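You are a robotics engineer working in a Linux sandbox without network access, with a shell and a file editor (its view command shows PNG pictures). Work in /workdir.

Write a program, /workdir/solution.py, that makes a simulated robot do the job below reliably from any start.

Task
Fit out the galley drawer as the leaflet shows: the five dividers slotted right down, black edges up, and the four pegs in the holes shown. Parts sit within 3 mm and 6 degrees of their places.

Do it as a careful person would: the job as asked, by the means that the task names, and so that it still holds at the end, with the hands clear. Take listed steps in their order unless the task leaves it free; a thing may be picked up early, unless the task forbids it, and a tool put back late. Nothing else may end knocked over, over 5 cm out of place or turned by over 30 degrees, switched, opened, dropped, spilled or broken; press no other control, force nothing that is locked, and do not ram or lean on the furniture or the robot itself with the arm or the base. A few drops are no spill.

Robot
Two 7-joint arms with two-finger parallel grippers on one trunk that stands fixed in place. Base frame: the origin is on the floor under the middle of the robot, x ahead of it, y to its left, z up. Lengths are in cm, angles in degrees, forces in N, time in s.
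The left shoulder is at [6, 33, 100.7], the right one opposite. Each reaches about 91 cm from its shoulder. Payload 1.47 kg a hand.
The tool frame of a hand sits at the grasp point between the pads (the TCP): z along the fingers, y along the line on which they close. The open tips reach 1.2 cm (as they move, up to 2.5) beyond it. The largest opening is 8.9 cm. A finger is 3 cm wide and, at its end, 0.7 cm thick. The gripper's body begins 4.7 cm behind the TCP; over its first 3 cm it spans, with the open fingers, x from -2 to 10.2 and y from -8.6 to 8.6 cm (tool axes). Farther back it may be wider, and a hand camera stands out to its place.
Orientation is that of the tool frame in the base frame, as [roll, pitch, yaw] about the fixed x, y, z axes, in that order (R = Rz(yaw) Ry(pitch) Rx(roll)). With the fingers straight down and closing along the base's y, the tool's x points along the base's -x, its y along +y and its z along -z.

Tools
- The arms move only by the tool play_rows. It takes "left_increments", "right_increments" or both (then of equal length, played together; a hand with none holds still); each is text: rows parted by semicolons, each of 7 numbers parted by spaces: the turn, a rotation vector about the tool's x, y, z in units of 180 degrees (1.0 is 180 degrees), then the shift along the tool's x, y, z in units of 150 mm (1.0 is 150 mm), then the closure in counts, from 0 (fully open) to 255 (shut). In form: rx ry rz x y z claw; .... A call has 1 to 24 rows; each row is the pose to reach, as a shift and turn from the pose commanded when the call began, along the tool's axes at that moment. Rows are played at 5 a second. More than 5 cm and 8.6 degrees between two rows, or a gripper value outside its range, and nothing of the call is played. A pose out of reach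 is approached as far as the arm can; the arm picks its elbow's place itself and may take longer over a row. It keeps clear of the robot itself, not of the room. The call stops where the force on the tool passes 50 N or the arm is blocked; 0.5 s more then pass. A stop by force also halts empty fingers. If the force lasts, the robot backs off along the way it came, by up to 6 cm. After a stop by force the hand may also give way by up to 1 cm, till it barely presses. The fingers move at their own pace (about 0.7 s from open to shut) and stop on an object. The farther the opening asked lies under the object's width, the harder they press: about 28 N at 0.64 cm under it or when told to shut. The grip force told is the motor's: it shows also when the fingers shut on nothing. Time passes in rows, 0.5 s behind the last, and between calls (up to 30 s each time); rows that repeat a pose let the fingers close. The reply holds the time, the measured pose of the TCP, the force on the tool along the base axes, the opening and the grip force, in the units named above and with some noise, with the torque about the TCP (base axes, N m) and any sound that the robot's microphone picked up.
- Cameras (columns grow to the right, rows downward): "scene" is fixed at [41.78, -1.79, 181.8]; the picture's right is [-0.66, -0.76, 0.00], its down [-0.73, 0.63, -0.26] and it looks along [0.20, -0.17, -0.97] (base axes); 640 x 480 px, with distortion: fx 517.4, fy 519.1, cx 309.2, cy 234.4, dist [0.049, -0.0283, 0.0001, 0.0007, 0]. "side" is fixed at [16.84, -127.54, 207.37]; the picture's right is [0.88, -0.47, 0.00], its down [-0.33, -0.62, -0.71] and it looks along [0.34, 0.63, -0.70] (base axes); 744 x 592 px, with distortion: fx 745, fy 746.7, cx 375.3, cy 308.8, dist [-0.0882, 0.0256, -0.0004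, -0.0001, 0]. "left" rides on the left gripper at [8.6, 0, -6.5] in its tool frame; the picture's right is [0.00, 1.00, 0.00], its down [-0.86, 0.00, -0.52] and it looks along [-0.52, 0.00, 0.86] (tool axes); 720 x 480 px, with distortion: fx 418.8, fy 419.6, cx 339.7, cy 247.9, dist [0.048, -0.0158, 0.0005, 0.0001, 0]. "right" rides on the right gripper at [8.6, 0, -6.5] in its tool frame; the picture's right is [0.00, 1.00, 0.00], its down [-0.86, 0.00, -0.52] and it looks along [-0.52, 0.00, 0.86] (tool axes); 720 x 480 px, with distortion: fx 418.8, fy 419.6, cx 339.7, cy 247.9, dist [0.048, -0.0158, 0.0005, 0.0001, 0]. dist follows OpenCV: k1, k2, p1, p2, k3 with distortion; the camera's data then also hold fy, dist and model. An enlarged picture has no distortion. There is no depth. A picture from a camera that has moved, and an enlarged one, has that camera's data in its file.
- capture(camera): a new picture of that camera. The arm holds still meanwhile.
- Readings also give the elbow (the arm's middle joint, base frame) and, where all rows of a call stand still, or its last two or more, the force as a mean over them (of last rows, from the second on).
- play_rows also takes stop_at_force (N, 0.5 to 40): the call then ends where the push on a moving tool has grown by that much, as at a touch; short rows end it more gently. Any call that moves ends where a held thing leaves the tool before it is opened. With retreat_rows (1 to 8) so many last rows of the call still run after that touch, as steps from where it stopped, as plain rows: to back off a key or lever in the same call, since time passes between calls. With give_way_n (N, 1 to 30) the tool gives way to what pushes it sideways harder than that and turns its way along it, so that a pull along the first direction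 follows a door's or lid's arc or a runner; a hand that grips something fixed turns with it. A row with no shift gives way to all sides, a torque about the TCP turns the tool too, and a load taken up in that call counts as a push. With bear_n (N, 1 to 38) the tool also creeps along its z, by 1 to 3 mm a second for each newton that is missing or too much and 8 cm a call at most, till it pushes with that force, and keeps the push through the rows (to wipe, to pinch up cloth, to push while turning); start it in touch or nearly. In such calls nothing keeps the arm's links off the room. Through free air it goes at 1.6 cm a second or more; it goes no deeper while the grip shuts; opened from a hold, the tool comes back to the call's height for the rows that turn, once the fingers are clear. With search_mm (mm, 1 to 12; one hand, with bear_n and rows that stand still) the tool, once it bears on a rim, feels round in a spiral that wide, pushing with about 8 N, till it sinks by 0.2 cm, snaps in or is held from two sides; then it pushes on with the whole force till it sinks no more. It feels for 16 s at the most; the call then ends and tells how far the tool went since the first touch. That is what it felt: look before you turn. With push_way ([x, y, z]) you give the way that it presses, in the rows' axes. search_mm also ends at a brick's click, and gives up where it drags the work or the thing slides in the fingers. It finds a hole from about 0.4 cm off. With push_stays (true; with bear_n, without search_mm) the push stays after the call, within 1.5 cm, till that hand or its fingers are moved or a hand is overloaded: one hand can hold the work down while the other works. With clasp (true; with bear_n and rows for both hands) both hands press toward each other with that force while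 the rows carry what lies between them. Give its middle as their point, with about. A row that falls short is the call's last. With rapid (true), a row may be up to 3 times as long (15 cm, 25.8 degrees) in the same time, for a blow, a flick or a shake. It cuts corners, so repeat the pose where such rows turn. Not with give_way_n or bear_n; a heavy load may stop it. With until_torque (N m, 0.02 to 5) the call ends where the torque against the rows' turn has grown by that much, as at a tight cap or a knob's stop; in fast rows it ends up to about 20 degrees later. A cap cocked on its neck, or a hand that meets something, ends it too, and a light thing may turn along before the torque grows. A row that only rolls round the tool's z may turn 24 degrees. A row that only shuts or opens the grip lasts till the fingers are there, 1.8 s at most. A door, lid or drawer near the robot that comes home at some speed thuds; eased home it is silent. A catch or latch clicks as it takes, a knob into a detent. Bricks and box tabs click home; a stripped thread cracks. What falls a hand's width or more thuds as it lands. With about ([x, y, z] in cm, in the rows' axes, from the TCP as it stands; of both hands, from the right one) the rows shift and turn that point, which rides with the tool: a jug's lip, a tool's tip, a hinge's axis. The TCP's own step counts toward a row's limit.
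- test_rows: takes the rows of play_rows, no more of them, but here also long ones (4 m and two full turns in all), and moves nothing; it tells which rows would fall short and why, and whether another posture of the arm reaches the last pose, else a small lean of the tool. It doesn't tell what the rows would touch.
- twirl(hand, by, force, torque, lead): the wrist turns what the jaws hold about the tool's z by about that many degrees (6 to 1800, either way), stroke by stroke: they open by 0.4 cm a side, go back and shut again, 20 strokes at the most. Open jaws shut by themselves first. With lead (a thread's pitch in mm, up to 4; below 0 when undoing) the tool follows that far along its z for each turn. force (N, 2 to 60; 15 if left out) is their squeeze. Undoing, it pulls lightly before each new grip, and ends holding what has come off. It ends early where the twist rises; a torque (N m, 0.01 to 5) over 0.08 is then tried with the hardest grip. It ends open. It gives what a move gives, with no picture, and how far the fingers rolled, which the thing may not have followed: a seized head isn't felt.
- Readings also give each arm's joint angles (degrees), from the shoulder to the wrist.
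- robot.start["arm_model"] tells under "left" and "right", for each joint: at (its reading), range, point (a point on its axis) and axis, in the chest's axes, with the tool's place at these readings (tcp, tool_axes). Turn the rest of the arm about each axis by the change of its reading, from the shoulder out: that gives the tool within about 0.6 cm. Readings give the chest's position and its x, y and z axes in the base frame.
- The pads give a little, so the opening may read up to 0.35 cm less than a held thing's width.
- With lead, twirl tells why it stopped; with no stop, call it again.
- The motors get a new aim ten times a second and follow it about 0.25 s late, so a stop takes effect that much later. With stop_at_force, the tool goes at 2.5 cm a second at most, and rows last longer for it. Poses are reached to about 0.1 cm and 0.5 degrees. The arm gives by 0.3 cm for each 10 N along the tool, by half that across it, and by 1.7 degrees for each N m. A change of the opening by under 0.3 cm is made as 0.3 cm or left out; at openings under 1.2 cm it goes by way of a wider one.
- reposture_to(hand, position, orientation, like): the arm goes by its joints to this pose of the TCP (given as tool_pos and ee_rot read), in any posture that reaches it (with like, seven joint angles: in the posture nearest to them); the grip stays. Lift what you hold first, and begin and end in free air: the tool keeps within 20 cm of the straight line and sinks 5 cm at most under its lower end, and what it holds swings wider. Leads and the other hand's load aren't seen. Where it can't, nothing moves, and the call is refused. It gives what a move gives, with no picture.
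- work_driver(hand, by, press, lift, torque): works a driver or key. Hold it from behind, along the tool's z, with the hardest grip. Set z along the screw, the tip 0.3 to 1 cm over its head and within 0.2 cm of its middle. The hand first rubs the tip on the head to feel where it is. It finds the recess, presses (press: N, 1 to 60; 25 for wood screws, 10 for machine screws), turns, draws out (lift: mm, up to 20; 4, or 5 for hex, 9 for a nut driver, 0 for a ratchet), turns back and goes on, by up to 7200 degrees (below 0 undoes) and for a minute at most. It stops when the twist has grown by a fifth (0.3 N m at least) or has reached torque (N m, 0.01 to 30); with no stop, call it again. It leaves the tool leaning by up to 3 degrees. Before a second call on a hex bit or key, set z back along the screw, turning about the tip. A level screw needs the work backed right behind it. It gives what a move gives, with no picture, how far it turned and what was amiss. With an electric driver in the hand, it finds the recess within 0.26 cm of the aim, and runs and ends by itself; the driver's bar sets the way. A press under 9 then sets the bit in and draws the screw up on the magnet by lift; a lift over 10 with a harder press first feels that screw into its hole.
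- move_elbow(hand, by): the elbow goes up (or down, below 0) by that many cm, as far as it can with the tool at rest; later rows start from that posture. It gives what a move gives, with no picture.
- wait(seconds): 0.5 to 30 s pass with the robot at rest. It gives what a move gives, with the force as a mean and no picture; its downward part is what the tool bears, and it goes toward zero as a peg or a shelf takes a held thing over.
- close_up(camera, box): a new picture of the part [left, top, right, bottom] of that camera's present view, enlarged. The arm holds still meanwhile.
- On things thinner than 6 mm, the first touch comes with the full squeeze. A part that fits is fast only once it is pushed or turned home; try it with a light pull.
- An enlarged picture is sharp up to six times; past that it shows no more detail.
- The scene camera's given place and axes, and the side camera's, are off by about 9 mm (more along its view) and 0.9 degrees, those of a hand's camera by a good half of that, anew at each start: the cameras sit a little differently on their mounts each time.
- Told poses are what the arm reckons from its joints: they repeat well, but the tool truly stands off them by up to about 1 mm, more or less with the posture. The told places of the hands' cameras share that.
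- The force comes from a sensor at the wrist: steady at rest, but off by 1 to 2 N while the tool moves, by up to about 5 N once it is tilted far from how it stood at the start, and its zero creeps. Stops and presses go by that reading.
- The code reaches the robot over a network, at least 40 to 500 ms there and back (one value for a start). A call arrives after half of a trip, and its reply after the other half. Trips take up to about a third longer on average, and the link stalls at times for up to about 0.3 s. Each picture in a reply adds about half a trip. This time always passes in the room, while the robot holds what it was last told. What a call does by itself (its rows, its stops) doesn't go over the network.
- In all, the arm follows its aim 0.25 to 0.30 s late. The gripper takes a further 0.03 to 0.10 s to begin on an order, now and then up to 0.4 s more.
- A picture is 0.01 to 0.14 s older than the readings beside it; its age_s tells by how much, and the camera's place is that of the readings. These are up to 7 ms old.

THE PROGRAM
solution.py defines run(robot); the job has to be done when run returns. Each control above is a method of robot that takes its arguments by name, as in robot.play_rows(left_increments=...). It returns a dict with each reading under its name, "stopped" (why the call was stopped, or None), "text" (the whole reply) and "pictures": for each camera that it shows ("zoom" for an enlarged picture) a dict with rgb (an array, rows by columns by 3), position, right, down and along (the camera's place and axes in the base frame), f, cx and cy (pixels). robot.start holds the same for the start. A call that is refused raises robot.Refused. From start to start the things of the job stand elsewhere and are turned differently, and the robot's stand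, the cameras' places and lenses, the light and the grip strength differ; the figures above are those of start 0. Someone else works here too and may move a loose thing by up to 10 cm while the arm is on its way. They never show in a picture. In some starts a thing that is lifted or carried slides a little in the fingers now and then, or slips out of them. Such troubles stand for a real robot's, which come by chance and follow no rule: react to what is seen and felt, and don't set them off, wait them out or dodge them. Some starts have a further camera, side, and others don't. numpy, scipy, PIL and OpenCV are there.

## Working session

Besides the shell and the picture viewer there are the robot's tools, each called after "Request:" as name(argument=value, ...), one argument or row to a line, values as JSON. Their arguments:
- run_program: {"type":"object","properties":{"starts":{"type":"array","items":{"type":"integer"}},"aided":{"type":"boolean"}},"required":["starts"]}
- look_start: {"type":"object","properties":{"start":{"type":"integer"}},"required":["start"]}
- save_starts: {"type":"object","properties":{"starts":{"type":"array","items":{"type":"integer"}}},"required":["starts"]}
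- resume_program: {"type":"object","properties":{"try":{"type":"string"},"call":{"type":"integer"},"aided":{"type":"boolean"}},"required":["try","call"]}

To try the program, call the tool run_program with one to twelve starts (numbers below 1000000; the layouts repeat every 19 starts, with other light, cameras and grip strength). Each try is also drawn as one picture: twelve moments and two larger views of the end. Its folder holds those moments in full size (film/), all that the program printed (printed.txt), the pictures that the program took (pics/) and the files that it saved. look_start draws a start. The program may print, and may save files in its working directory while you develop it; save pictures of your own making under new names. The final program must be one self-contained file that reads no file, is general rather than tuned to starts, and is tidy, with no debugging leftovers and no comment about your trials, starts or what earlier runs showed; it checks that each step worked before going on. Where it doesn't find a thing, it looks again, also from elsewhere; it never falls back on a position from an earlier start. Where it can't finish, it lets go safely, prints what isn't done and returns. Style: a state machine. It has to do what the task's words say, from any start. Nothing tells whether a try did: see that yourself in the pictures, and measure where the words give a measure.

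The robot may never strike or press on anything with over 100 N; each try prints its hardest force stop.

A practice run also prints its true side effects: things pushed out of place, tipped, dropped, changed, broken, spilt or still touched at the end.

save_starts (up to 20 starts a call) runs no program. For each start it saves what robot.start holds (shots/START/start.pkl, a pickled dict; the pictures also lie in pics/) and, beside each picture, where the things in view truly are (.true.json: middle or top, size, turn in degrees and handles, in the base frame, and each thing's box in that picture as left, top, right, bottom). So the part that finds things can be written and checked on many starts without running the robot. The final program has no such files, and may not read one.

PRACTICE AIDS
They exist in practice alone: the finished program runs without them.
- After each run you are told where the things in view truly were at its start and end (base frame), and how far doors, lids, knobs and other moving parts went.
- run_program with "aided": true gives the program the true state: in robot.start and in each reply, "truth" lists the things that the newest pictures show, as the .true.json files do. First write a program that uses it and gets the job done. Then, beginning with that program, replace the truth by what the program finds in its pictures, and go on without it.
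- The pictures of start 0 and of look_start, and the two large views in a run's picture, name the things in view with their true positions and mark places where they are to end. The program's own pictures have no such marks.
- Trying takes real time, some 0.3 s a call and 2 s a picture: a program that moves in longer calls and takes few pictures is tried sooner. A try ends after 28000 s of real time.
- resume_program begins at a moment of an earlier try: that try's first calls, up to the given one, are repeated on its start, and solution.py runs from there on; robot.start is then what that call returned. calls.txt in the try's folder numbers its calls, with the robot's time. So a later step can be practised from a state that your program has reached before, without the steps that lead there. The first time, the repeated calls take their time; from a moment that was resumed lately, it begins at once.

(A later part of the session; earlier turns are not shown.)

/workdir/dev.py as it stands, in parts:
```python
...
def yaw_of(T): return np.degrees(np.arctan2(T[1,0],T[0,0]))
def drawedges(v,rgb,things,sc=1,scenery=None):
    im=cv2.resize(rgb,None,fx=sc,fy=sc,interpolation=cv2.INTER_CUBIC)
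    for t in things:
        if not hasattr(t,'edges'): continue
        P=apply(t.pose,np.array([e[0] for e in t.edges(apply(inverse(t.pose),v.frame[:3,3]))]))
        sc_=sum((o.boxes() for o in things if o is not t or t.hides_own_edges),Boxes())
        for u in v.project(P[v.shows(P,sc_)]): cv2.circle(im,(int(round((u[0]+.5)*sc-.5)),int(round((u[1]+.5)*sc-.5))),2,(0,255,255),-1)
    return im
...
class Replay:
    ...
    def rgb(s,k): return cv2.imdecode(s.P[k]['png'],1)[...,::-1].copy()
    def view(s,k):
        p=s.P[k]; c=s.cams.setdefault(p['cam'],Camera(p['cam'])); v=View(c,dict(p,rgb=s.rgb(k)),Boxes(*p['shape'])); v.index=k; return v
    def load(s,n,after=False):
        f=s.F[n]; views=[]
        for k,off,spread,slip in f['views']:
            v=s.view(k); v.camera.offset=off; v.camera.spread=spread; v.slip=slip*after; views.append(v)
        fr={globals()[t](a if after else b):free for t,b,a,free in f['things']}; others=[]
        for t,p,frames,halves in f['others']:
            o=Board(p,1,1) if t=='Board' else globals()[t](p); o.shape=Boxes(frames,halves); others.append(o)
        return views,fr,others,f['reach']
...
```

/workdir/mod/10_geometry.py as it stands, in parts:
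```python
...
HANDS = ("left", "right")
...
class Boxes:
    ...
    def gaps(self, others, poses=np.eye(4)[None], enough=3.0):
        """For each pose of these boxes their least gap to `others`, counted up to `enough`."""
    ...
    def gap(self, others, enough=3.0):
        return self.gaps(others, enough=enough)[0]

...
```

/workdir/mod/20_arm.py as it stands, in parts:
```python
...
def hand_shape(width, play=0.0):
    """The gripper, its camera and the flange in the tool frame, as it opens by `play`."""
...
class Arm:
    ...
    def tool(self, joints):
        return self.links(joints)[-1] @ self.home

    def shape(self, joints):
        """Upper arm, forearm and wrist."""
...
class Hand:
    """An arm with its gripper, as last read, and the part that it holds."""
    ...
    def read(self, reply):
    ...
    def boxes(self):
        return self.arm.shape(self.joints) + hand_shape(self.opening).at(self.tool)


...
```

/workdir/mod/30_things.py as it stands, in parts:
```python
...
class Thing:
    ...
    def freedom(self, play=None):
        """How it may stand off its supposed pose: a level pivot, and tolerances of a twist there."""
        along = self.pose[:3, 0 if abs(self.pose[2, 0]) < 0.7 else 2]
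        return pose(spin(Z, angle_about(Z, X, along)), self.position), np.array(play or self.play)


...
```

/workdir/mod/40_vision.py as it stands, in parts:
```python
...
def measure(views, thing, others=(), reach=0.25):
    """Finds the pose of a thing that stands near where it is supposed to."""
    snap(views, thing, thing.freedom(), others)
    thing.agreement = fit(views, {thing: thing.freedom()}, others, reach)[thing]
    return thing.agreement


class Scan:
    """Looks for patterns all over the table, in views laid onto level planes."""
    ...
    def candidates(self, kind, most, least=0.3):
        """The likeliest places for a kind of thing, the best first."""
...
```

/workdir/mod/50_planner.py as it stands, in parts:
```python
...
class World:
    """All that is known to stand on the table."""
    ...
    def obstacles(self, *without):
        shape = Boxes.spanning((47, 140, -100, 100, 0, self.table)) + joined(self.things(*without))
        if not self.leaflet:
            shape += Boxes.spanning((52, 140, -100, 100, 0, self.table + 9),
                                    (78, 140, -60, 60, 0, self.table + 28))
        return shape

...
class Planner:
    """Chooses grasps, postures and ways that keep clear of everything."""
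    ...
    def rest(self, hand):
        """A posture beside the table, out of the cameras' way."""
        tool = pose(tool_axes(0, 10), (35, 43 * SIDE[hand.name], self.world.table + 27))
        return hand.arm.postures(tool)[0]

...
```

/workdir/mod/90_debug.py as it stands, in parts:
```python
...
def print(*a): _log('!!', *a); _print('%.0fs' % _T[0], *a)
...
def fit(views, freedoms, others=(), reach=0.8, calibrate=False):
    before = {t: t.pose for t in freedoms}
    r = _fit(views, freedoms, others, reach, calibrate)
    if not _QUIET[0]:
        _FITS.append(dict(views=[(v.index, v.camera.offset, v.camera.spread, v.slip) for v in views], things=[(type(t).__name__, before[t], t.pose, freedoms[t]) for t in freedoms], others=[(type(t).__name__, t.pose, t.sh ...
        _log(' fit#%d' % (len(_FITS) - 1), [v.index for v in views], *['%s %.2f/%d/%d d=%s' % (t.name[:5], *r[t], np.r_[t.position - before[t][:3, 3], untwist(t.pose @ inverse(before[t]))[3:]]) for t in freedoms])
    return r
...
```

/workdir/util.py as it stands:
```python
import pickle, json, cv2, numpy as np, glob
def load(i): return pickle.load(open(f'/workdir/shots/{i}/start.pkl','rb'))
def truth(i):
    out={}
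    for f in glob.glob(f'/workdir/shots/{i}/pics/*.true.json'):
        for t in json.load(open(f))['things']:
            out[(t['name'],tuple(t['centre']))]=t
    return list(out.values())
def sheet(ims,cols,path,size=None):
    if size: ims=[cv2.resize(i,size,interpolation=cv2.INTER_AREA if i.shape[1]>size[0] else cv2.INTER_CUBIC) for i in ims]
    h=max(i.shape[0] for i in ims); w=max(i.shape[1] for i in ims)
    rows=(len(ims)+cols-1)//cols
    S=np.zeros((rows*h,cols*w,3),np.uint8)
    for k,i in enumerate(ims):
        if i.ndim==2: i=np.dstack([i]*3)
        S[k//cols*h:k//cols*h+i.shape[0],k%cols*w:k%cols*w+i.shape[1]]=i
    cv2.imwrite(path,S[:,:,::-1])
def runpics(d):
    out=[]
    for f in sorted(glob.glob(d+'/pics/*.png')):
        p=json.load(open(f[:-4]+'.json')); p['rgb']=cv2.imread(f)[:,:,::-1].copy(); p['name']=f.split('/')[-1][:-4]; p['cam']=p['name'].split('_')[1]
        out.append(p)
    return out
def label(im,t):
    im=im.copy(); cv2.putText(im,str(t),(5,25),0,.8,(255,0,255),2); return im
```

Request:
run_program(
  starts=[0,2,3,4,5,6,7,8,9,10,11,12],
)

```text
start 0: the program ran to its end; ended at 152 s after 83 calls; force stops 0; side effects: galley cross1 is still touched; picture: runs/010_start0/film.png
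truly, at the start (base frame, cm): galley drawer middle [70.3, -9.8, 77.9], turned -91.0 degrees; cross divider middle [74.7, 25.1, 76.9], turned 0.0 degrees; cross divider middle [74.6, 20.1, 76.9], turned 0.0 degrees; cross divider middle [74.6, 15.1, 76.9], turned 0.0 degrees; comb divider middle [72.0, -33.0, 76.9], turned 0.0 degrees; comb divider middle [72.0, -38.0, 76.9], turned 0.0 degrees; bowl peg middle [62.9, -52.7, 77.5], turned 5.0 degrees; bowl peg middle [73.6, -49.2, 77.5], turned -3.0 degrees; bowl peg middle [74.9, -54.4, 77.5], turned 72.0 degrees; bowl peg middle [89.7, -42.7, 77.5], turned 134.0 degrees; parts board middle [74.6, 20.1, 74.9], turned -90.0 degrees
truly, at the end (base frame, cm): galley drawer middle [70.3, -9.8, 77.9], turned -91.0 degrees; cross divider middle [74.7, 25.1, 76.9], turned 0.0 degrees; cross divider middle [33.7, 43.0, 97.4], turned 180.0 degrees; cross divider middle [74.6, 15.1, 76.9], turned 0.0 degrees; comb divider middle [72.0, -33.0, 76.9], turned 0.0 degrees; comb divider middle [72.0, -38.0, 76.9], turned 0.0 degrees; bowl peg middle [62.9, -52.7, 77.5], turned 5.0 degrees; bowl peg middle [73.6, -49.2, 77.5], turned -3.0 degrees; bowl peg middle [74.9, -54.4, 77.5], turned 72.0 degrees; bowl peg middle [89.7, -42.7, 77.5], turned 134.0 degrees
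139s hand_over: no clear way for the left arm
142s hand_over: no clear way for the left arm
145s hand_over: no clear way for the left arm
148s hand_over: no clear way for the left arm
152s Not done: cross divider at (10, 0) in the drawer
152s Not done: cross divider at (4, 0) in the drawer
152s Not done: cross divider at (-2, 0) in the drawer
152s Not done: comb divider at (6.38, 3.6) in the drawer
152s Not done: comb divider at (6.38, -3.6) in the drawer
152s Not done: peg at (-13.5, 4) in the drawer
152s Not done: peg at (-6.5, 4) in the drawer
152s Not done: peg at (-13.5, -4) in the drawer
152s Not done: peg at (-6.5, -4) in the drawer
END t=152 cpu=42 setbacks=4 open=9

start 2: the program ran to its end; ended at 788 s after 467 calls; force stops 0; side effects: none; picture: runs/010_start2/film.png
truly, at the start (base frame, cm): galley drawer middle [72.3, 9.8, 77.9], turned -87.0 degrees; cross divider middle [66.6, 47.6, 76.9], turned 5.0 degrees; cross divider middle [67.1, 42.6, 76.9], turned 5.0 degrees; cross divider middle [67.5, 37.7, 76.9], turned 5.0 degrees; comb divider middle [72.0, -13.0, 76.9], turned 0.0 degrees; comb divider middle [72.0, -18.0, 76.9], turned 0.0 degrees; bowl peg middle [60.6, -30.1, 77.5], turned -108.0 degrees; bowl peg middle [72.1, -33.0, 77.5], turned -38.0 degrees; bowl peg middle [75.0, -24.3, 78.3], turned -90.0 degrees; bowl peg middle [88.3, -25.1, 75.0], turned -92.0 degrees; parts board middle [67.1, 42.6, 74.9], turned -85.0 degrees
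truly, at the end (base frame, cm): galley drawer middle [64.7, 10.0, 77.9], turned -94.0 degrees; cross divider middle [65.9, 12.0, 78.1], turned -4.0 degrees; cross divider middle [65.5, 6.0, 78.1], turned -4.0 degrees; cross divider middle [65.1, 0.0, 78.1], turned -4.0 degrees; comb divider middle [69.0, 3.3, 78.1], turned -94.0 degrees; comb divider middle [61.7, 3.9, 78.1], turned -94.0 degrees; bowl peg middle [70.7, 23.2, 78.1], turned -36.0 degrees; bowl peg middle [70.2, 16.2, 78.1], turned 18.0 degrees; bowl peg middle [62.7, 23.7, 78.1], turned 1.0 degrees; bowl peg middle [62.2, 16.8, 78.1], turned -173.0 degrees; parts board middle [67.1, 42.6, 74.9], turned -85.0 degrees
658s move_drawer: the left hand did not get hold of the drawer
699s move_drawer: the left hand did not get hold of the drawer
742s move_drawer: the left hand did not get hold of the drawer
785s move_drawer: the left hand did not get hold of the drawer
END t=788 cpu=89 setbacks=4 open=0

start 3: the program ran to its end; ended at 272 s after 141 calls; force stops 0; side effects: none; picture: runs/010_start3/film.png
truly, at the start (base frame, cm): galley drawer middle [72.9, 5.8, 77.9], turned -93.0 degrees; cross divider middle [75.2, 42.6, 76.9], turned 13.0 degrees; cross divider middle [76.3, 37.7, 76.9], turned 13.0 degrees; cross divider middle [77.4, 32.8, 76.9], turned 13.0 degrees; comb divider middle [73.8, -17.4, 76.9], turned 2.0 degrees; comb divider middle [74.0, -22.4, 76.9], turned 2.0 degrees; bowl peg middle [60.6, -38.7, 77.5], turned 99.0 degrees; bowl peg middle [68.7, -34.6, 77.5], turned 67.0 degrees; bowl peg middle [76.1, -35.3, 77.5], turned -95.0 degrees; bowl peg middle [80.1, -40.6, 77.5], turned 25.0 degrees
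truly, at the end (base frame, cm): galley drawer middle [73.2, 5.8, 77.9], turned -93.0 degrees; cross divider middle [75.2, 42.6, 76.9], turned 13.0 degrees; cross divider middle [76.3, 37.7, 76.9], turned 13.0 degrees; cross divider middle [77.4, 32.8, 76.9], turned 13.0 degrees; comb divider middle [73.8, -17.4, 76.9], turned 2.0 degrees; comb divider middle [74.0, -22.4, 76.9], turned 2.0 degrees; bowl peg middle [60.6, -38.7, 77.5], turned 99.0 degrees; bowl peg middle [68.7, -34.6, 77.5], turned 67.0 degrees; bowl peg middle [76.1, -35.3, 77.5], turned -95.0 degrees; bowl peg middle [80.1, -40.6, 77.5], turned 25.0 degrees
128s move_drawer: the left hand did not get hold of the drawer
176s move_drawer: the left hand did not get hold of the drawer
223s move_drawer: the left hand did not get hold of the drawer
270s move_drawer: the left hand did not get hold of the drawer
272s Not done: cross divider at (10, 0) in the drawer
272s Not done: cross divider at (4, 0) in the drawer
272s Not done: cross divider at (-2, 0) in the drawer
272s Not done: comb divider at (6.38, 3.6) in the drawer
272s Not done: comb divider at (6.38, -3.6) in the drawer
272s Not done: peg at (-13.5, 4) in the drawer
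272s Not done: peg at (-6.5, 4) in the drawer
272s Not done: peg at (-13.5, -4) in the drawer
272s Not done: peg at (-6.5, -4) in the drawer
END t=272 cpu=65 setbacks=4 open=9

start 4: the program ran to its end; ended at 309 s after 141 calls; force stops 0; side effects: none; picture: runs/010_start4/film.png
truly, at the start (base frame, cm): galley drawer middle [68.6, 6.2, 77.9], turned -84.0 degrees; cross divider middle [74.4, 40.7, 76.9], turned -3.0 degrees; cross divider middle [74.1, 35.7, 76.9], turned -3.0 degrees; cross divider middle [73.9, 30.7, 76.9], turned -3.0 degrees; comb divider middle [72.0, -18.0, 76.9], turned 0.0 degrees; comb divider middle [72.0, -23.0, 76.9], turned 0.0 degrees; bowl peg middle [69.4, -43.1, 77.5], turned 146.0 degrees; bowl peg middle [55.8, -24.0, 77.5], turned -137.0 degrees; bowl peg middle [88.9, -27.2, 77.5], turned 24.0 degrees; bowl peg middle [80.6, -39.8, 77.5], turned -65.0 degrees; parts board middle [72.0, -23.5, 74.9], turned -90.0 degrees
truly, at the end (base frame, cm): galley drawer middle [69.0, 6.2, 77.9], turned -84.0 degrees; cross divider middle [74.4, 40.7, 76.9], turned -3.0 degrees; cross divider middle [74.1, 35.7, 76.9], turned -3.0 degrees; cross divider middle [73.9, 30.7, 76.9], turned -3.0 degrees; comb divider middle [72.0, -18.0, 76.9], turned 0.0 degrees; comb divider middle [72.0, -23.0, 76.9], turned 0.0 degrees; bowl peg middle [69.4, -43.1, 77.5], turned 146.0 degrees; bowl peg middle [55.8, -24.0, 77.5], turned -137.0 degrees; bowl peg middle [88.9, -27.2, 77.5], turned 24.0 degrees; bowl peg middle [80.6, -39.8, 77.5], turned -65.0 degrees
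147s move_drawer: the left hand did not get hold of the drawer
201s move_drawer: the left hand did not get hold of the drawer
254s move_drawer: the left hand did not get hold of the drawer
306s move_drawer: the left hand did not get hold of the drawer
308s Not done: cross divider at (10, 0) in the drawer
308s Not done: cross divider at (4, 0) in the drawer
308s Not done: cross divider at (-2, 0) in the drawer
308s Not done: comb divider at (6.38, 3.6) in the drawer
308s Not done: comb divider at (6.38, -3.6) in the drawer
308s Not done: peg at (-13.5, 4) in the drawer
308s Not done: peg at (-6.5, 4) in the drawer
308s Not done: peg at (-13.5, -4) in the drawer
308s Not done: peg at (-6.5, -4) in the drawer
END t=308 cpu=67 setbacks=4 open=9

start 5: the program ran to its end; ended at 401 s after 189 calls; force stops 0; side effects: none; picture: runs/010_start5/film.png
truly, at the start (base frame, cm): galley drawer middle [73.1, 10.7, 77.9], turned -84.0 degrees; cross divider middle [74.7, 44.2, 76.9], turned -1.0 degrees; cross divider middle [74.7, 39.2, 76.9], turned -1.0 degrees; cross divider middle [74.6, 34.2, 76.9], turned -1.0 degrees; comb divider middle [72.0, -13.0, 76.9], turned 0.0 degrees; comb divider middle [72.0, -18.0, 76.9], turned 0.0 degrees; bowl peg middle [56.5, -15.6, 77.5], turned 46.0 degrees; bowl peg middle [65.2, -30.9, 75.0], turned -179.0 degrees; bowl peg middle [69.9, -30.9, 77.5], turned -139.0 degrees; bowl peg middle [90.7, -24.6, 77.5], turned -167.0 degrees; parts board middle [72.0, -18.5, 74.9], turned -90.0 degrees
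truly, at the end (base frame, cm): galley drawer middle [73.6, 10.7, 77.9], turned -84.0 degrees; cross divider middle [74.7, 44.2, 76.9], turned -1.0 degrees; cross divider middle [74.7, 39.2, 76.9], turned -1.0 degrees; cross divider middle [74.6, 34.2, 76.9], turned -1.0 degrees; comb divider middle [72.0, -13.0, 76.9], turned 0.0 degrees; comb divider middle [72.0, -18.0, 76.9], turned 0.0 degrees; bowl peg middle [56.5, -15.6, 77.5], turned 46.0 degrees; bowl peg middle [65.2, -30.9, 75.0], turned -179.0 degrees; bowl peg middle [69.9, -30.9, 77.5], turned -139.0 degrees; bowl peg middle [90.7, -24.6, 77.5], turned -167.0 degrees
169s move_drawer: the left hand did not get hold of the drawer
244s move_drawer: the left hand did not get hold of the drawer
322s move_drawer: the left hand did not get hold of the drawer
398s move_drawer: the left hand did not get hold of the drawer
401s Not done: cross divider at (10, 0) in the drawer
401s Not done: cross divider at (4, 0) in the drawer
401s Not done: cross divider at (-2, 0) in the drawer
401s Not done: comb divider at (6.38, 3.6) in the drawer
401s Not done: comb divider at (6.38, -3.6) in the drawer
401s Not done: peg at (-13.5, 4) in the drawer
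401s Not done: peg at (-6.5, 4) in the drawer
401s Not done: peg at (-13.5, -4) in the drawer
401s Not done: peg at (-6.5, -4) in the drawer
END t=401 cpu=113 setbacks=4 open=9

start 6: the program ran to its end; ended at 348 s after 153 calls; force stops 0; side effects: none; picture: runs/010_start6/film.png
truly, at the start (base frame, cm): galley drawer middle [70.6, 10.3, 77.9], turned -84.0 degrees; cross divider middle [74.2, 48.1, 76.9], turned -15.0 degrees; cross divider middle [72.9, 43.3, 76.9], turned -15.0 degrees; cross divider middle [71.6, 38.4, 76.9], turned -15.0 degrees; comb divider middle [72.0, -13.0, 76.9], turned 0.0 degrees; comb divider middle [72.0, -18.0, 76.9], turned 0.0 degrees; bowl peg middle [56.2, -26.3, 77.5], turned 4.0 degrees; bowl peg middle [65.6, -33.6, 77.5], turned -154.0 degrees; bowl peg middle [86.3, -32.0, 77.5], turned -63.0 degrees; bowl peg middle [91.9, -17.9, 77.5], turned -143.0 degrees; parts board middle [72.0, -18.5, 74.9], turned -90.0 degrees
truly, at the end (base frame, cm): galley drawer middle [71.0, 10.3, 77.9], turned -84.0 degrees; cross divider middle [74.2, 48.1, 76.9], turned -15.0 degrees; cross divider middle [72.9, 43.3, 76.9], turned -15.0 degrees; cross divider middle [71.6, 38.4, 76.9], turned -15.0 degrees; comb divider middle [72.0, -13.0, 76.9], turned 0.0 degrees; comb divider middle [72.0, -18.0, 76.9], turned 0.0 degrees; bowl peg middle [56.2, -26.3, 77.5], turned 4.0 degrees; bowl peg middle [65.6, -33.6, 77.5], turned -154.0 degrees; bowl peg middle [86.3, -32.0, 77.5], turned -63.0 degrees; bowl peg middle [91.9, -17.9, 77.5], turned -143.0 degrees
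148s move_drawer: the left hand did not get hold of the drawer
204s move_drawer: the left hand did not get hold of the drawer
261s move_drawer: the left hand did not get hold of the drawer
346s move_drawer: the left hand did not get hold of the drawer
348s Not done: cross divider at (10, 0) in the drawer
348s Not done: cross divider at (4, 0) in the drawer
348s Not done: cross divider at (-2, 0) in the drawer
348s Not done: comb divider at (6.38, 3.6) in the drawer
348s Not done: comb divider at (6.38, -3.6) in the drawer
348s Not done: peg at (-13.5, 4) in the drawer
348s Not done: peg at (-6.5, 4) in the drawer
348s Not done: peg at (-13.5, -4) in the drawer
348s Not done: peg at (-6.5, -4) in the drawer
END t=348 cpu=77 setbacks=4 open=9

start 7: the program ran to its end; ended at 107 s after 54 calls; force stops 0; side effects: none; picture: runs/010_start7/film.png
truly, at the start (base frame, cm): galley drawer middle [67.9, 11.0, 77.9], turned -88.0 degrees; cross divider middle [75.9, 48.5, 76.9], turned -28.0 degrees; cross divider middle [73.6, 44.1, 76.9], turned -28.0 degrees; cross divider middle [71.2, 39.7, 76.9], turned -28.0 degrees; comb divider middle [72.0, -13.0, 76.9], turned 0.0 degrees; comb divider middle [72.0, -18.0, 76.9], turned 0.0 degrees; bowl peg middle [57.5, -25.0, 77.5], turned 13.0 degrees; bowl peg middle [66.9, -31.4, 77.5], turned -54.0 degrees; bowl peg middle [83.3, -34.8, 77.5], turned 134.0 degrees; bowl peg middle [79.3, -29.0, 77.5], turned 4.0 degrees
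truly, at the end (base frame, cm): galley drawer middle [67.9, 11.0, 77.9], turned -88.0 degrees; cross divider middle [75.9, 48.5, 76.9], turned -28.0 degrees; cross divider middle [73.6, 44.1, 76.9], turned -28.0 degrees; cross divider middle [71.2, 39.7, 76.9], turned -28.0 degrees; comb divider middle [72.0, -13.0, 76.9], turned 0.0 degrees; comb divider middle [72.0, -18.0, 76.9], turned 0.0 degrees; bowl peg middle [57.5, -25.0, 77.5], turned 13.0 degrees; bowl peg middle [66.9, -31.4, 77.5], turned -54.0 degrees; bowl peg middle [83.3, -34.8, 77.5], turned 134.0 degrees; bowl peg middle [79.3, -29.0, 77.5], turned 4.0 degrees
97s find_parts: the drawer is not to be seen
97s find_parts: the drawer is not to be seen
97s find_parts: the drawer is not to be seen
97s find_parts: the drawer is not to be seen
97s Not done: cross divider at (10, 0) in the drawer
97s Not done: cross divider at (4, 0) in the drawer
97s Not done: cross divider at (-2, 0) in the drawer
97s Not done: comb divider at (6.38, 3.6) in the drawer
97s Not done: comb divider at (6.38, -3.6) in the drawer
97s Not done: peg at (-13.5, 4) in the drawer
97s Not done: peg at (-6.5, 4) in the drawer
97s Not done: peg at (-13.5, -4) in the drawer
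97s Not done: peg at (-6.5, -4) in the drawer
END t=97 cpu=35 setbacks=4 open=9

start 8: the program ran to its end; ended at 323 s after 140 calls; force stops 0; side effects: none; picture: runs/010_start8/film.png
truly, at the start (base frame, cm): galley drawer middle [70.9, -0.4, 77.9], turned -87.0 degrees; cross divider middle [75.0, 38.4, 76.9], turned -3.0 degrees; cross divider middle [74.8, 33.4, 76.9], turned -3.0 degrees; cross divider middle [74.6, 28.5, 76.9], turned -3.0 degrees; comb divider middle [72.0, -23.0, 76.9], turned 0.0 degrees; comb divider middle [72.0, -28.0, 76.9], turned 0.0 degrees; bowl peg middle [56.3, -26.0, 77.5], turned -164.0 degrees; bowl peg middle [65.7, -40.3, 77.5], turned -49.0 degrees; bowl peg middle [75.1, -39.9, 77.5], turned 96.0 degrees; bowl peg middle [92.6, -31.4, 77.5], turned -63.0 degrees
truly, at the end (base frame, cm): galley drawer middle [71.3, -0.4, 77.9], turned -87.0 degrees; cross divider middle [75.0, 38.4, 76.9], turned -3.0 degrees; cross divider middle [74.8, 33.4, 76.9], turned -3.0 degrees; cross divider middle [74.6, 28.5, 76.9], turned -3.0 degrees; comb divider middle [72.0, -23.0, 76.9], turned 0.0 degrees; comb divider middle [72.0, -28.0, 76.9], turned 0.0 degrees; bowl peg middle [56.3, -26.0, 77.5], turned -164.0 degrees; bowl peg middle [65.7, -40.3, 77.5], turned -49.0 degrees; bowl peg middle [75.1, -39.9, 77.5], turned 96.0 degrees; bowl peg middle [92.6, -31.4, 77.5], turned -63.0 degrees
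154s move_drawer: the left hand did not get hold of the drawer
210s move_drawer: the left hand did not get hold of the drawer
267s move_drawer: the left hand did not get hold of the drawer
320s move_drawer: the left hand did not get hold of the drawer
323s Not done: cross divider at (10, 0) in the drawer
323s Not done: cross divider at (4, 0) in the drawer
323s Not done: cross divider at (-2, 0) in the drawer
323s Not done: comb divider at (6.38, 3.6) in the drawer
323s Not done: comb divider at (6.38, -3.6) in the drawer
323s Not done: peg at (-13.5, 4) in the drawer
323s Not done: peg at (-6.5, 4) in the drawer
323s Not done: peg at (-13.5, -4) in the drawer
323s Not done: peg at (-6.5, -4) in the drawer
END t=323 cpu=68 setbacks=4 open=9

start 9: the program ran to its end; ended at 457 s after 276 calls; force stops 0; side effects: galley peg1 is still touched; picture: runs/010_start9/film.png
truly, at the start (base frame, cm): galley drawer middle [67.8, -2.7, 77.9], turned -91.0 degrees; cross divider middle [70.3, 33.3, 76.9], turned 16.0 degrees; cross divider middle [71.7, 28.5, 76.9], turned 16.0 degrees; cross divider middle [73.0, 23.7, 76.9], turned 16.0 degrees; comb divider middle [69.8, -29.5, 76.9], turned -9.0 degrees; comb divider middle [69.0, -34.5, 76.9], turned -9.0 degrees; bowl peg middle [77.3, -50.9, 77.5], turned 48.0 degrees; bowl peg middle [65.1, -40.2, 78.3], turned -99.0 degrees; bowl peg middle [69.5, -47.9, 75.0], turned 171.0 degrees; bowl peg middle [85.1, -29.8, 77.5], turned 46.0 degrees; parts board middle [71.7, 28.5, 74.9], turned -74.0 degrees
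truly, at the end (base frame, cm): galley drawer middle [68.0, -4.3, 77.9], turned -91.0 degrees; cross divider middle [68.9, -14.2, 78.1], turned -1.0 degrees; cross divider middle [69.1, -8.3, 78.1], turned -1.0 degrees; cross divider middle [69.1, -2.3, 78.1], turned -1.0 degrees; comb divider middle [65.4, -10.6, 78.1], turned -91.0 degrees; comb divider middle [72.6, -10.7, 78.1], turned -91.0 degrees; bowl peg middle [77.3, -50.9, 77.5], turned 48.0 degrees; bowl peg middle [33.3, -43.0, 98.8], turned -94.0 degrees; bowl peg middle [69.5, -47.9, 75.0], turned 171.0 degrees; bowl peg middle [85.1, -29.8, 77.5], turned 46.0 degrees; parts board middle [68.9, -35.0, 74.9], turned -99.0 degrees
374s carry: no clear way for the right arm
413s insert: the drawer is not to be seen
447s insert: the peg touched something over the drawer
450s hand_over: there is no way to pass the peg over
457s Not done: peg at (-13.5, 4) in the drawer
457s Not done: peg at (-6.5, 4) in the drawer
457s Not done: peg at (-13.5, -4) in the drawer
457s Not done: peg at (-6.5, -4) in the drawer
END t=457 cpu=64 setbacks=4 open=4

start 10: the program ran to its end; ended at 238 s after 131 calls; force stops 0; side effects: none; picture: runs/010_start10/film.png
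truly, at the start (base frame, cm): galley drawer middle [73.6, -5.2, 77.9], turned -7.0 degrees; cross divider middle [68.0, 27.8, 76.9], turned 0.0 degrees; cross divider middle [68.0, 22.8, 76.9], turned 0.0 degrees; cross divider middle [67.9, 17.8, 76.9], turned 0.0 degrees; comb divider middle [73.6, -27.6, 76.9], turned -7.0 degrees; comb divider middle [73.0, -32.5, 76.9], turned -7.0 degrees; bowl peg middle [61.6, -47.4, 77.5], turned 81.0 degrees; bowl peg middle [68.9, -53.5, 77.5], turned -21.0 degrees; bowl peg middle [75.0, -50.3, 77.5], turned 21.0 degrees; bowl peg middle [92.1, -43.3, 77.5], turned -148.0 degrees
truly, at the end (base frame, cm): galley drawer middle [65.7, -7.1, 77.9], turned -7.0 degrees; cross divider middle [69.8, -6.6, 78.1], turned -97.0 degrees; cross divider middle [68.0, 22.8, 76.9], turned 0.0 degrees; cross divider middle [75.7, -7.2, 78.1], turned 83.0 degrees; comb divider middle [73.6, -27.6, 76.9], turned -7.0 degrees; comb divider middle [73.0, -32.5, 76.9], turned -7.0 degrees; bowl peg middle [61.6, -47.4, 77.5], turned 81.0 degrees; bowl peg middle [68.9, -53.5, 77.5], turned -21.0 degrees; bowl peg middle [75.0, -50.3, 77.5], turned 21.0 degrees; bowl peg middle [92.1, -43.3, 77.5], turned -148.0 degrees; parts board middle [73.0, -33.0, 74.9], turned -97.0 degrees; parts board middle [68.0, 22.8, 74.9], turned -90.0 degrees
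234s insert: no clear way for the right arm
238s find_parts: no clear way for the right arm
238s find_parts: no clear way for the right arm
238s find_parts: no clear way for the right arm
238s no clear way for the right arm
238s Not done: cross divider at (-2, 0) in the drawer
238s Not done: comb divider at (6.38, 3.6) in the drawer
238s Not done: comb divider at (6.38, -3.6) in the drawer
238s Not done: peg at (-13.5, 4) in the drawer
238s Not done: peg at (-6.5, 4) in the drawer
238s Not done: peg at (-13.5, -4) in the drawer
238s Not done: peg at (-6.5, -4) in the drawer
END t=238 cpu=44 setbacks=4 open=7

start 11: the program ran to its end; ended at 3 s after 1 calls; force stops 0; side effects: none; picture: runs/010_start11/film.png
truly, at the start (base frame, cm): galley drawer middle [73.2, -5.2, 77.9], turned -87.0 degrees; cross divider middle [70.4, 32.5, 76.9], turned 2.0 degrees; cross divider middle [70.6, 27.5, 76.9], turned 2.0 degrees; cross divider middle [70.8, 22.5, 76.9], turned 2.0 degrees; comb divider middle [72.0, -28.0, 76.9], turned 0.0 degrees; comb divider middle [72.0, -33.0, 76.9], turned 0.0 degrees; bowl peg middle [55.4, -34.6, 77.5], turned 95.0 degrees; bowl peg middle [71.1, -44.8, 77.5], turned -168.0 degrees; bowl peg middle [76.2, -48.3, 77.5], turned -99.0 degrees; bowl peg middle [89.3, -34.6, 77.5], turned 107.0 degrees; parts board middle [72.0, -33.5, 74.9], turned -90.0 degrees
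truly, at the end (base frame, cm): galley drawer middle [73.2, -5.2, 77.9], turned -87.0 degrees; cross divider middle [70.4, 32.5, 76.9], turned 2.0 degrees; cross divider middle [70.6, 27.5, 76.9], turned 2.0 degrees; cross divider middle [70.8, 22.5, 76.9], turned 2.0 degrees; comb divider middle [72.0, -28.0, 76.9], turned 0.0 degrees; comb divider middle [72.0, -33.0, 76.9], turned 0.0 degrees; bowl peg middle [55.4, -34.6, 77.5], turned 95.0 degrees; bowl peg middle [71.1, -44.8, 77.5], turned -168.0 degrees; bowl peg middle [76.2, -48.3, 77.5], turned -99.0 degrees; bowl peg middle [89.3, -34.6, 77.5], turned 107.0 degrees; parts board middle [72.0, -33.5, 74.9], turned -90.0 degrees
3s survey: no clear way for the right arm
3s survey: no clear way for the right arm
3s survey: no clear way for the right arm
3s survey: no clear way for the right arm
3s no clear way for the right arm
3s Not done: cross divider at (10, 0) in the drawer
3s Not done: cross divider at (4, 0) in the drawer
3s Not done: cross divider at (-2, 0) in the drawer
3s Not done: comb divider at (6.38, 3.6) in the drawer
3s Not done: comb divider at (6.38, -3.6) in the drawer
END t=3 cpu=0 setbacks=4 open=5

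start 12: the program ran to its end; ended at 261 s after 141 calls; force stops 0; side effects: none; picture: runs/010_start12/film.png
truly, at the start (base frame, cm): galley drawer middle [73.5, 10.6, 77.9], turned -95.0 degrees; cross divider middle [75.8, 48.2, 76.9], turned -14.0 degrees; cross divider middle [74.6, 43.3, 76.9], turned -14.0 degrees; cross divider middle [73.3, 38.5, 76.9], turned -14.0 degrees; comb divider middle [72.0, -13.0, 76.9], turned 0.0 degrees; comb divider middle [72.0, -18.0, 76.9], turned 0.0 degrees; bowl peg middle [60.2, -37.2, 77.5], turned 104.0 degrees; bowl peg middle [55.4, -22.6, 77.5], turned -126.0 degrees; bowl peg middle [71.1, -37.2, 77.5], turned -95.0 degrees; bowl peg middle [88.2, -29.4, 77.5], turned -141.0 degrees; parts board middle [72.0, -18.5, 74.9], turned -90.0 degrees
truly, at the end (base frame, cm): galley drawer middle [74.0, 10.5, 77.9], turned -95.0 degrees; cross divider middle [75.8, 48.2, 76.9], turned -14.0 degrees; cross divider middle [74.6, 43.3, 76.9], turned -14.0 degrees; cross divider middle [73.3, 38.5, 76.9], turned -14.0 degrees; comb divider middle [72.0, -13.0, 76.9], turned 0.0 degrees; comb divider middle [72.0, -18.0, 76.9], turned 0.0 degrees; bowl peg middle [60.2, -37.2, 77.5], turned 104.0 degrees; bowl peg middle [55.4, -22.6, 77.5], turned -126.0 degrees; bowl peg middle [71.1, -37.2, 77.5], turned -95.0 degrees; bowl peg middle [88.2, -29.4, 77.5], turned -141.0 degrees
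125s move_drawer: the left hand did not get hold of the drawer
170s move_drawer: the left hand did not get hold of the drawer
214s move_drawer: the left hand did not get hold of the drawer
259s move_drawer: the left hand did not get hold of the drawer
261s Not done: cross divider at (10, 0) in the drawer
261s Not done: cross divider at (4, 0) in the drawer
261s Not done: cross divider at (-2, 0) in the drawer
261s Not done: comb divider at (6.38, 3.6) in the drawer
261s Not done: comb divider at (6.38, -3.6) in the drawer
261s Not done: peg at (-13.5, 4) in the drawer
261s Not done: peg at (-6.5, 4) in the drawer
261s Not done: peg at (-13.5, -4) in the drawer
261s Not done: peg at (-6.5, -4) in the drawer
END t=261 cpu=68 setbacks=4 open=9
```

```bash
cd /workdir && cat > lg <<'EOF'
#!/bin/bash
# lg run start pattern before after [max]
grep -m${6:-1} -B${4:-6} -A${5:-0} -E "$3" /workdir/runs/$(printf %03d $1)_start$2/log.txt | sed 's/  */ /g; s/\[ /[/g; s/ \]/]/g' | cut -c1-${W:-210}
EOF
chmod +x lg; ./lg 10 3 '!!' 6; echo; ./lg 10 2 '!!' 5; echo; ./lg 10 0 '!!' 4; echo; ./lg 10 7 '!!' 6; echo; ./lg 10 9 '!!' 3 0 3; echo;  ./lg 10 10 '!!' 4; echo; ./lg 10 11 '!!' 4; grep -h REFUSED runs/010_*/log.txt | cut -c8-150 | sed 's/  */ /g' | sort | uniq -c | sort -rn | head -5
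```

```text
 115.9 fit#3 [23, 24, 25] drawe 0.96/539/3 d=[-0. -0. 0. -0. 0. 0.03]
 118.5 slide left True to [61.7 5.42 87.46] err [-0.03 -0.08 0.01] rot 0.36 F [0.1 0.1 0.1] w 4.72 slack 9.2
 122.8 slide left True to [61.7 5.42 80.46] err [0.01 -0.03 -0.05] rot 0.46 F [0. 0. 0.] w 4.72 slack 10.2
 123.8 grip left 0 -> 3.27 [-4.1 0.4 0.2]
 125.3 grip left 4.7 -> 4.67 [0. 0.1 -0.1]
 128.5 slide left True to [61.67 5.34 87.47] err [0.17 0.06 0.04] rot 0.24 F [0. -0.3 0.] w 4.67 slack 9.2
 128.5 !! move_drawer: the left hand did not get hold of the drawer

 647.4 slide left True to [53.2 9.86 87.57] err [0.04 -0.07 0.02] rot 0.36 F [0.6 0.2 0.6] w 4.68 slack 18.5
 651.6 slide left True to [53.2 9.86 80.57] err [-0.08 0.01 -0.02] rot 0.15 F [0.4 0.3 0.7] w 4.68 slack 19.8
 653.2 grip left 0 -> 3.28 [-3.7 2.2 3.]
 654.7 grip left 4.7 -> 4.68 [0.4 0.4 0.6]
 657.8 slide left True to [53.24 9.79 87.59] err [0.13 0. 0.01] rot 0.22 F [0.5 0.4 0.3] w 4.68 slack 18.3
 657.8 !! move_drawer: the left hand did not get hold of the drawer

 137.6 repose left False [72. 20. 87.] dq 177 w 0.64
 139.1 repose left True [71. 20. 92.] dq 1 w 0.64
 139.1 REFUSED reposture_to it found no way there; nothing moved [-10. 30. 26. 94. -24. 44. -154.] [4. -3. 10. 119. 44. 43. 16.]
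 139.1 repose left False [71. 20. 92.] dq 170 w 0.64
 139.1 !! hand_over: no clear way for the left arm

 97.2 search [18] lea[96.1 4.8 73.9] 0.90/38/1
 97.2 fit#2 [18] leafl 0.90/38/1 d=[0. 0. 0. -0. 0. -0.]
 97.2 HOLES [(-13.5, 4.0), (-6.5, 4.0), (-13.5, -4.0), (-6.5, -4.0)]
 97.2 STATE find_parts
 97.2 fit#3 [19, 20] drawe 0.46/248/1 d=[-0.07 0.01 0. -0. -0. 0.13]
 97.2 search [19, 20]
 97.2 !! find_parts: the drawer is not to be seen

 373.5 repose right True [62. -40. 98.] dq 2 w 1.95
 373.5 REFUSED reposture_to it found no way there; nothing moved [-12. 8. -4. 146. -22. -40. 11.] [-9. 23. 38. 98. 66. 36. -100.]
 373.5 repose right False [62. -40. 98.] dq 111 w 1.95
 373.5 !! carry: no clear way for the right arm
--
 411.7 slide right True to [72.74 9.52 82.89] err [-0.23 -0.39 -0.87] rot 0.79 F [-0.4 -0.5 0.3] w 1.95 slack 6.6
 412.8 fit#33 [89, 90, 91, 92] drawe 0.35/145/0 d=[0.14 0.24 0. 0. -0. -0.1]
 412.8 search [89, 90, 91, 92]
 412.8 !! insert: the drawer is not to be seen
--
 442.1 fit#36 [97, 98, 99, 100] drawe 0.97/381/4 d=[0.02 -0. 0. -0. 0. 0.01] peg 0.73/115/4 d=[-0. 0.05 0.13 -0.02 0.03 -0.]
 446.8 STOP play_rows stopped in row 14 (right hand): the force on the tool changed by as much as was asked; the commanded pose now lies on the row's line, as far along as the tool got
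 446.8 slide right False to [72.93 7.93 82.51] err [0. 0.05 0.97] rot 0.96 F [-0.8 1.2 1.4] w 1.95 slack 7.1
 446.8 !! insert: the peg touched something over the drawer

 229.0 grip left 1.6 -> 1.6 [0. -0.3 0.2]
 232.5 slide left True to [70.65 0.76 87.2] err [-0.01 -0. -0.07] rot 0.00 F [-0.2 -0.5 0.1] w 1.6 slack 1.8
 233.6 fit#13 [46, 47, 48, 49] drawe 0.93/411/4 d=[-0.01 0. 0. -0. -0. -0.01]
 233.6 fit#14 [46, 47, 48, 49] drawe 0.93/410/4 d=[-0. 0. -0. -0. -0. -0.01] cross 0.84/125/3 d=[0.03 -0. -0.02 0.15 -0.06 0.03]
 233.6 !! insert: no clear way for the right arm

 0.0 STATE survey
 3.4 repose left True [35. 43. 101.] dq 0 w 8.87
 3.4 !! survey: no clear way for the right arm
      2  REFUSED reposture_to it found no way there; nothing moved [ -12. 21. 30. 90. -18. 55. -158.] [ 32. 9. -18. 115. 52. 39. 8.]
      2  REFUSED reposture_to it found no way there; nothing moved [ -11. 25. 28. 93. -21. 49. -156.] [ 32. 9. -18. 115. 52. 39. 8.]
      2  REFUSED reposture_to it found no way there; nothing moved [ -10. 30. 26. 94. -24. 44. -154.] [ 4. -3. 10. 119. 44. 43. 16.]
      1  REFUSED reposture_to it found no way there; nothing moved [-12. 8. -4. 146. -22. -40. 11.] [ -9. 23. 38. 98. 66. 36. -100.]
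      1  REFUSED reposture_to it found no way there; nothing moved [-11. 18. -4. 143. -18. -48. 8.] [ 3. 21. 23. 97. 73. 41. -102.]
```

```bash
cd /workdir && ./lg 10 9 'insert: the drawer is not' 16 | cut -c1-170 | head -14; ./lg 10 7 'CAL' 18 | cut -c1-200 | grep -v repose | tail -20 | cut -c1-150; cat > tmp/a1.py <<'EOF'
exec(open('/workdir/dev.py').read())
R=Replay(10,3); a=R.rgb(23); b=R.rgb(25)
R9=Replay(10,9)
R7=Replay(10,7); views,fr,others,reach=R7.load(3,True)
sheet([a,b,R9.rgb(89),R9.rgb(90),drawedges(views[0],R7.rgb(19),list(fr),2),drawedges(views[1],R7.rgb(20),list(fr),2)],3,'tmp/a.png',(600,430))
EOF
python tmp/a1.py
```

```text
 373.5 STATE recover
 373.5 STATE carry
 374.7 repose right True [61. -40. 103.] dq 22 w 1.95
 379.7 repose right True [72. 9. 93.] dq 0 w 1.95
 380.8 repose right True [73. 10. 88.] dq 1 w 1.95
 380.8 STATE insert
 384.1 repose left True [58. 15. 92.] dq 1 w 1.6
 386.2 fit#31 [85, 86, 87, 88] drawe 0.96/381/4 d=[0.01 0.01 0. -0. 0. -0.04]
 386.2 fit#32 [85, 86, 87, 88] drawe 0.97/383/4 d=[0.03 -0. -0. -0. 0. -0.02] peg 0.75/126/4 d=[-0.04 0.03 0.14 1.73 -0.54 0.]
 390.6 slide right True to [72.68 9.53 82.93] err [0.06 -0.01 -0.04] rot 0.25 F [-0.5 0.5 0.4] w 1.95 slack 6.4
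 393.8 STOP play_rows stopped in row 11 (right hand): the force on the tool changed by as much as was asked; the commanded pose now lies on the row's line, as far along a
 393.8 slide right False to [72.74 9.52 80.79] err [0.01 0.14 1.09] rot 1.19 F [-0.8 0.8 1.9] w 1.95 slack 6.2
 410.4 FEEL time_s: 410.4 | left_tool_pos: [57.53, 14.88, 91.62] | left_ee_rot: [-179.9, -71.1, -15.0] | left_ft_force: [-0.6, 0.3, -0.6] | left_mean force: [-0.7, 0.11, 
 411.7 slide right True to [72.74 9.52 82.89] err [-0.23 -0.39 -0.87] rot 0.79 F [-0.4 -0.5 0.3] w 1.95 slack 6.6
 64.5 search [3] dra[69.4 30.5 74.] 0.79/141/1
 64.5 search [4] dra[68.9 10.9 74.] 0.98/242/1
 64.5 search [5] dra[68.9 12. 74.] 0.91/293/1
 64.5 search [6] dra[69. 11.9 74.] 0.96/247/1
 64.5 search [7] dra[69.5 11.7 74.] 0.91/290/1
 64.5 search [8] dra[69.7 11.4 74.] 0.94/230/1
 64.5 search [9] dra[69.7 10.8 74.] 0.92/251/1
 64.5 search [10] dra[68.9 10.9 74.] 0.88/274/1
 64.5 search [11] dra[68.6 10.9 74.] 0.94/263/1
 64.5 search [12] dra[69.1 10.9 74.] 0.94/306/1
 64.5 search [13] dra[69. 10.8 74.] 0.90/276/1
 64.5 search [14] dra[69.1 11.1 74.] 0.95/271/1
 64.5 search [15] dra[69.4 30.5 74.] 0.80/142/1
 64.5 search [16] dra[68.9 10.9 74.] 0.98/241/1
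 64.5 fit#0 [3, 4, 5, 6, 7, 8, 9, 10, 11, 12, 13, 14, 15, 16] drawe 0.81/3247/12 d=[-0.68 3.6 -0.1 -0.01 0.04 0.22]
 64.5 CAL [68.89 11.04 73.9] left [0.75 0.41 0.84 0.05 0.34 0.05] right [-0.2 0.13 0.56 0.25 0.23 0.02] side [0.59 -0.12 0.21 -0.5 -0.51 -0.19] scene 
```

View /workdir/tmp/a.png

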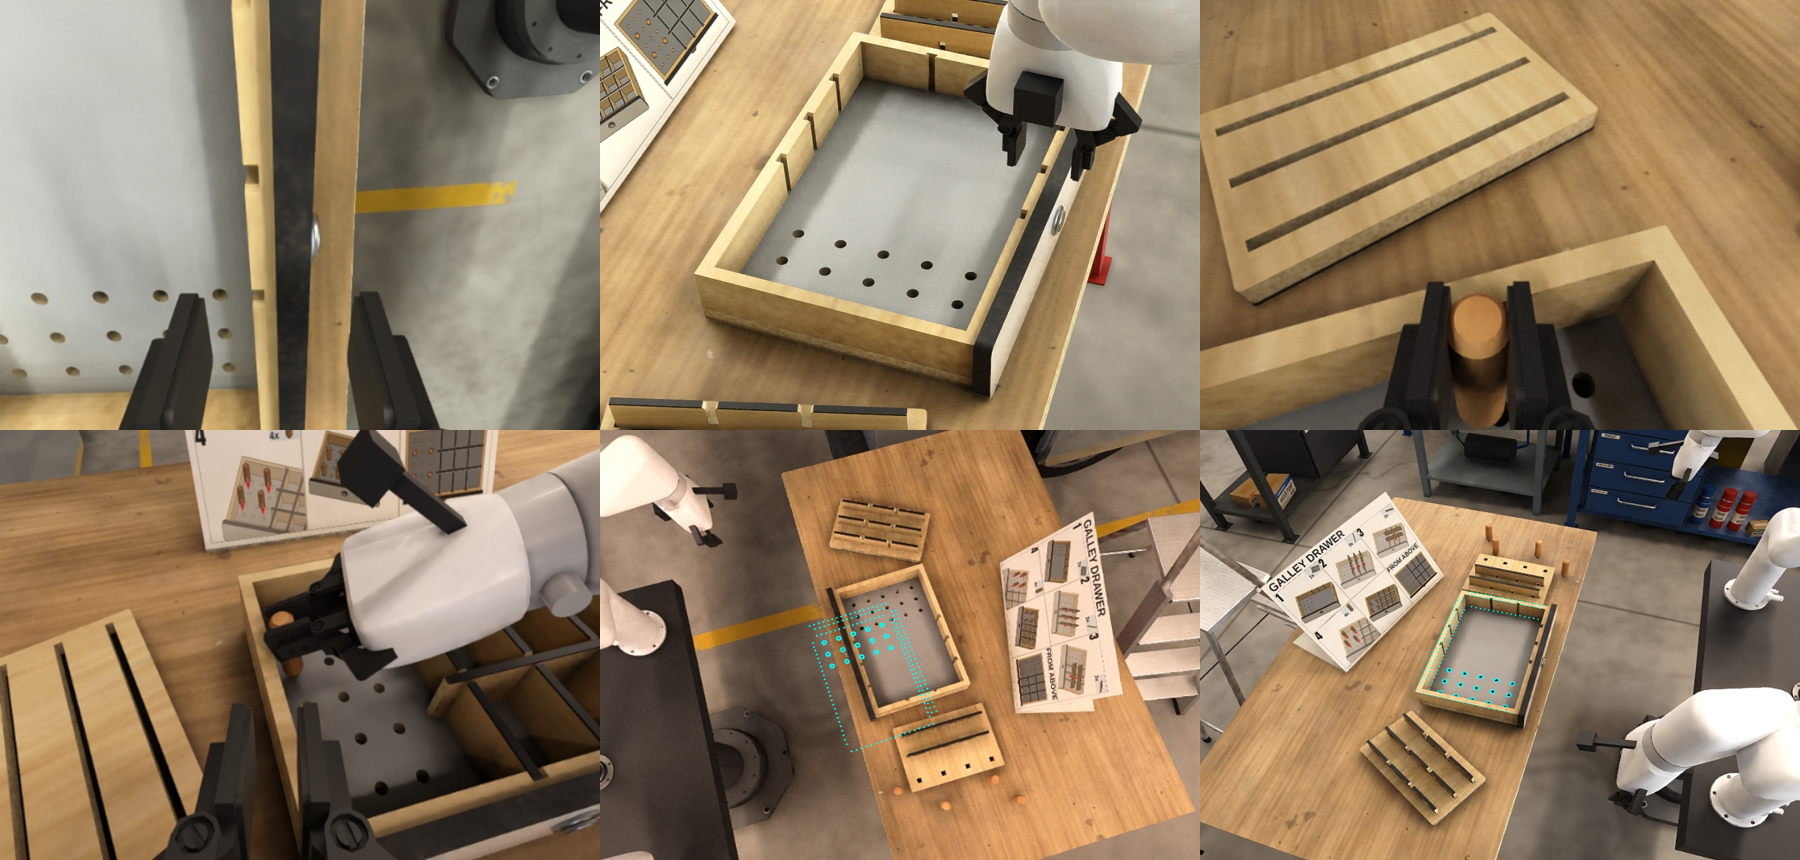

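```bash
cd /workdir && cat > tmp/a1.py <<'EOF'
exec(open('/workdir/dev.py').read())
R9=Replay(10,9)
ims=[]
for k in (86,87,88,98,99,100):
    v=R9.view(k); im=R9.rgb(k); 
    ims.append(label(im,k))
sheet(ims,3,'tmp/a.png',(600,430))
R=Replay(10,7)
for k in (2,3):
    v=R.view(k)
    for t in Scan([v],74).candidates(Drawer,6):
        v.slip=np.zeros(6); b=t.pose; a=measure([v],t,(),1.2); c=t.pose
        t.pose=b; v.slip=np.zeros(6); a2=fit([v],{t:t.freedom()},(),1.2)[t]
        print(k,b[:3,3],round(yaw_of(b)),c[:3,3],'%.2f/%d'%a[:2],t.position,'%.2f/%d'%a2[:2])
s=load(11); H={n:Hand(n,s) for n in HANDS}; w=World(); P=Planner(w,H); H['left'].joints=P.rest(H['left']); H['left'].tool=H['left'].arm.tool(H['left'].joints)
h=H['right']; print(h.joints,h.tool[:3,3],P.rest(h)); ob=w.obstacles()+H['left'].boxes()
st=np.linspace(h.joints,P.rest(h),12); T=h.arm.tool(st); print(T[:,:3,3].round(),hand_shape(8.9).gaps(ob,T),[h.arm.shape(q).gap(ob).round(1) for q in st])
EOF
python tmp/a1.py
```

```text
2 [70.9 10.8 74. ] -88 [69.39  7.36 74.  ] 0.67/175 [69.37  7.33 74.  ] 0.67/175
2 [71.2  7.5 74. ] -88 [69.35  7.35 74.  ] 0.67/175 [71.83  6.59 74.  ] 0.46/122
2 [70.9 14.4 74. ] -88 [69.36  7.37 74.  ] 0.67/175 [71.5  14.28 74.  ] 0.57/149
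2 [67.  10.8 74. ] -88 [69.33  7.35 74.  ] 0.67/175 [67.88  8.61 74.  ] 0.47/123
2 [70.3 30.9 74. ] 92 [70.03 31.67 74.  ] 0.52/135 [70.   31.37 74.  ] 0.52/136
2 [66.7 30.9 74. ] 90 [70.24 31.24 74.  ] 0.53/139 [65.06 31.55 74.  ] 0.34/105
3 [70.9 10.8 74. ] -88 [69.91  5.99 74.  ] 0.54/143 [69.9   5.94 74.  ] 0.54/142
3 [70.9 14.4 74. ] -88 [69.93  5.96 74.  ] 0.54/143 [70.86 13.18 74.  ] 0.59/148
3 [71.2  7.5 74. ] -88 [69.9  6.  74. ] 0.54/143 [71.24  5.   74.  ] 0.52/136
3 [67.  10.8 74. ] -88 [69.92  5.98 74.  ] 0.54/142 [65.06  7.03 74.  ] 0.31/97
3 [74.8 10.8 74. ] -90 [69.94  6.   74.  ] 0.54/143 [75.8  13.34 74.  ] 0.10/26
3 [70.3 30.9 74. ] 92 [69.39 30.51 74.  ] 0.80/142 [69.39 30.49 74.  ] 0.80/142
[ -83.8   35.5  103.8  110.7  -34.8   80.9 -150.7] [ 51.98 -31.47 101.47] [ -0.45 -44.58 -16.5  147.92 -10.09  65.89 -10.  ]
[[ 52. -31. 101.]
 [ 50. -31.  96.]
 [ 48. -33.  92.]
 [ 46. -35.  90.]
 [ 44. -37.  90.]
 [ 43. -40.  91.]
 [ 41. -42.  93.]
 [ 40. -43.  96.]
 [ 38. -44.  98.]
 [ 37. -44. 100.]
 [ 36. -44. 101.]
 [ 35. -43. 101.]] [3. 3. 3. 3. 3. 3. 3. 3. 3. 3. 3. 3.] [np.float64(3.0), np.float64(3.0), np.float64(3.0), np.float64(3.0), np.float64(3.0), np.float64(3.0), np.float64(3.0), np.float64(3.0), np.float64(3.0), np.float64(3.0), np.float64(3.0), np.float64(3.0)]
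```

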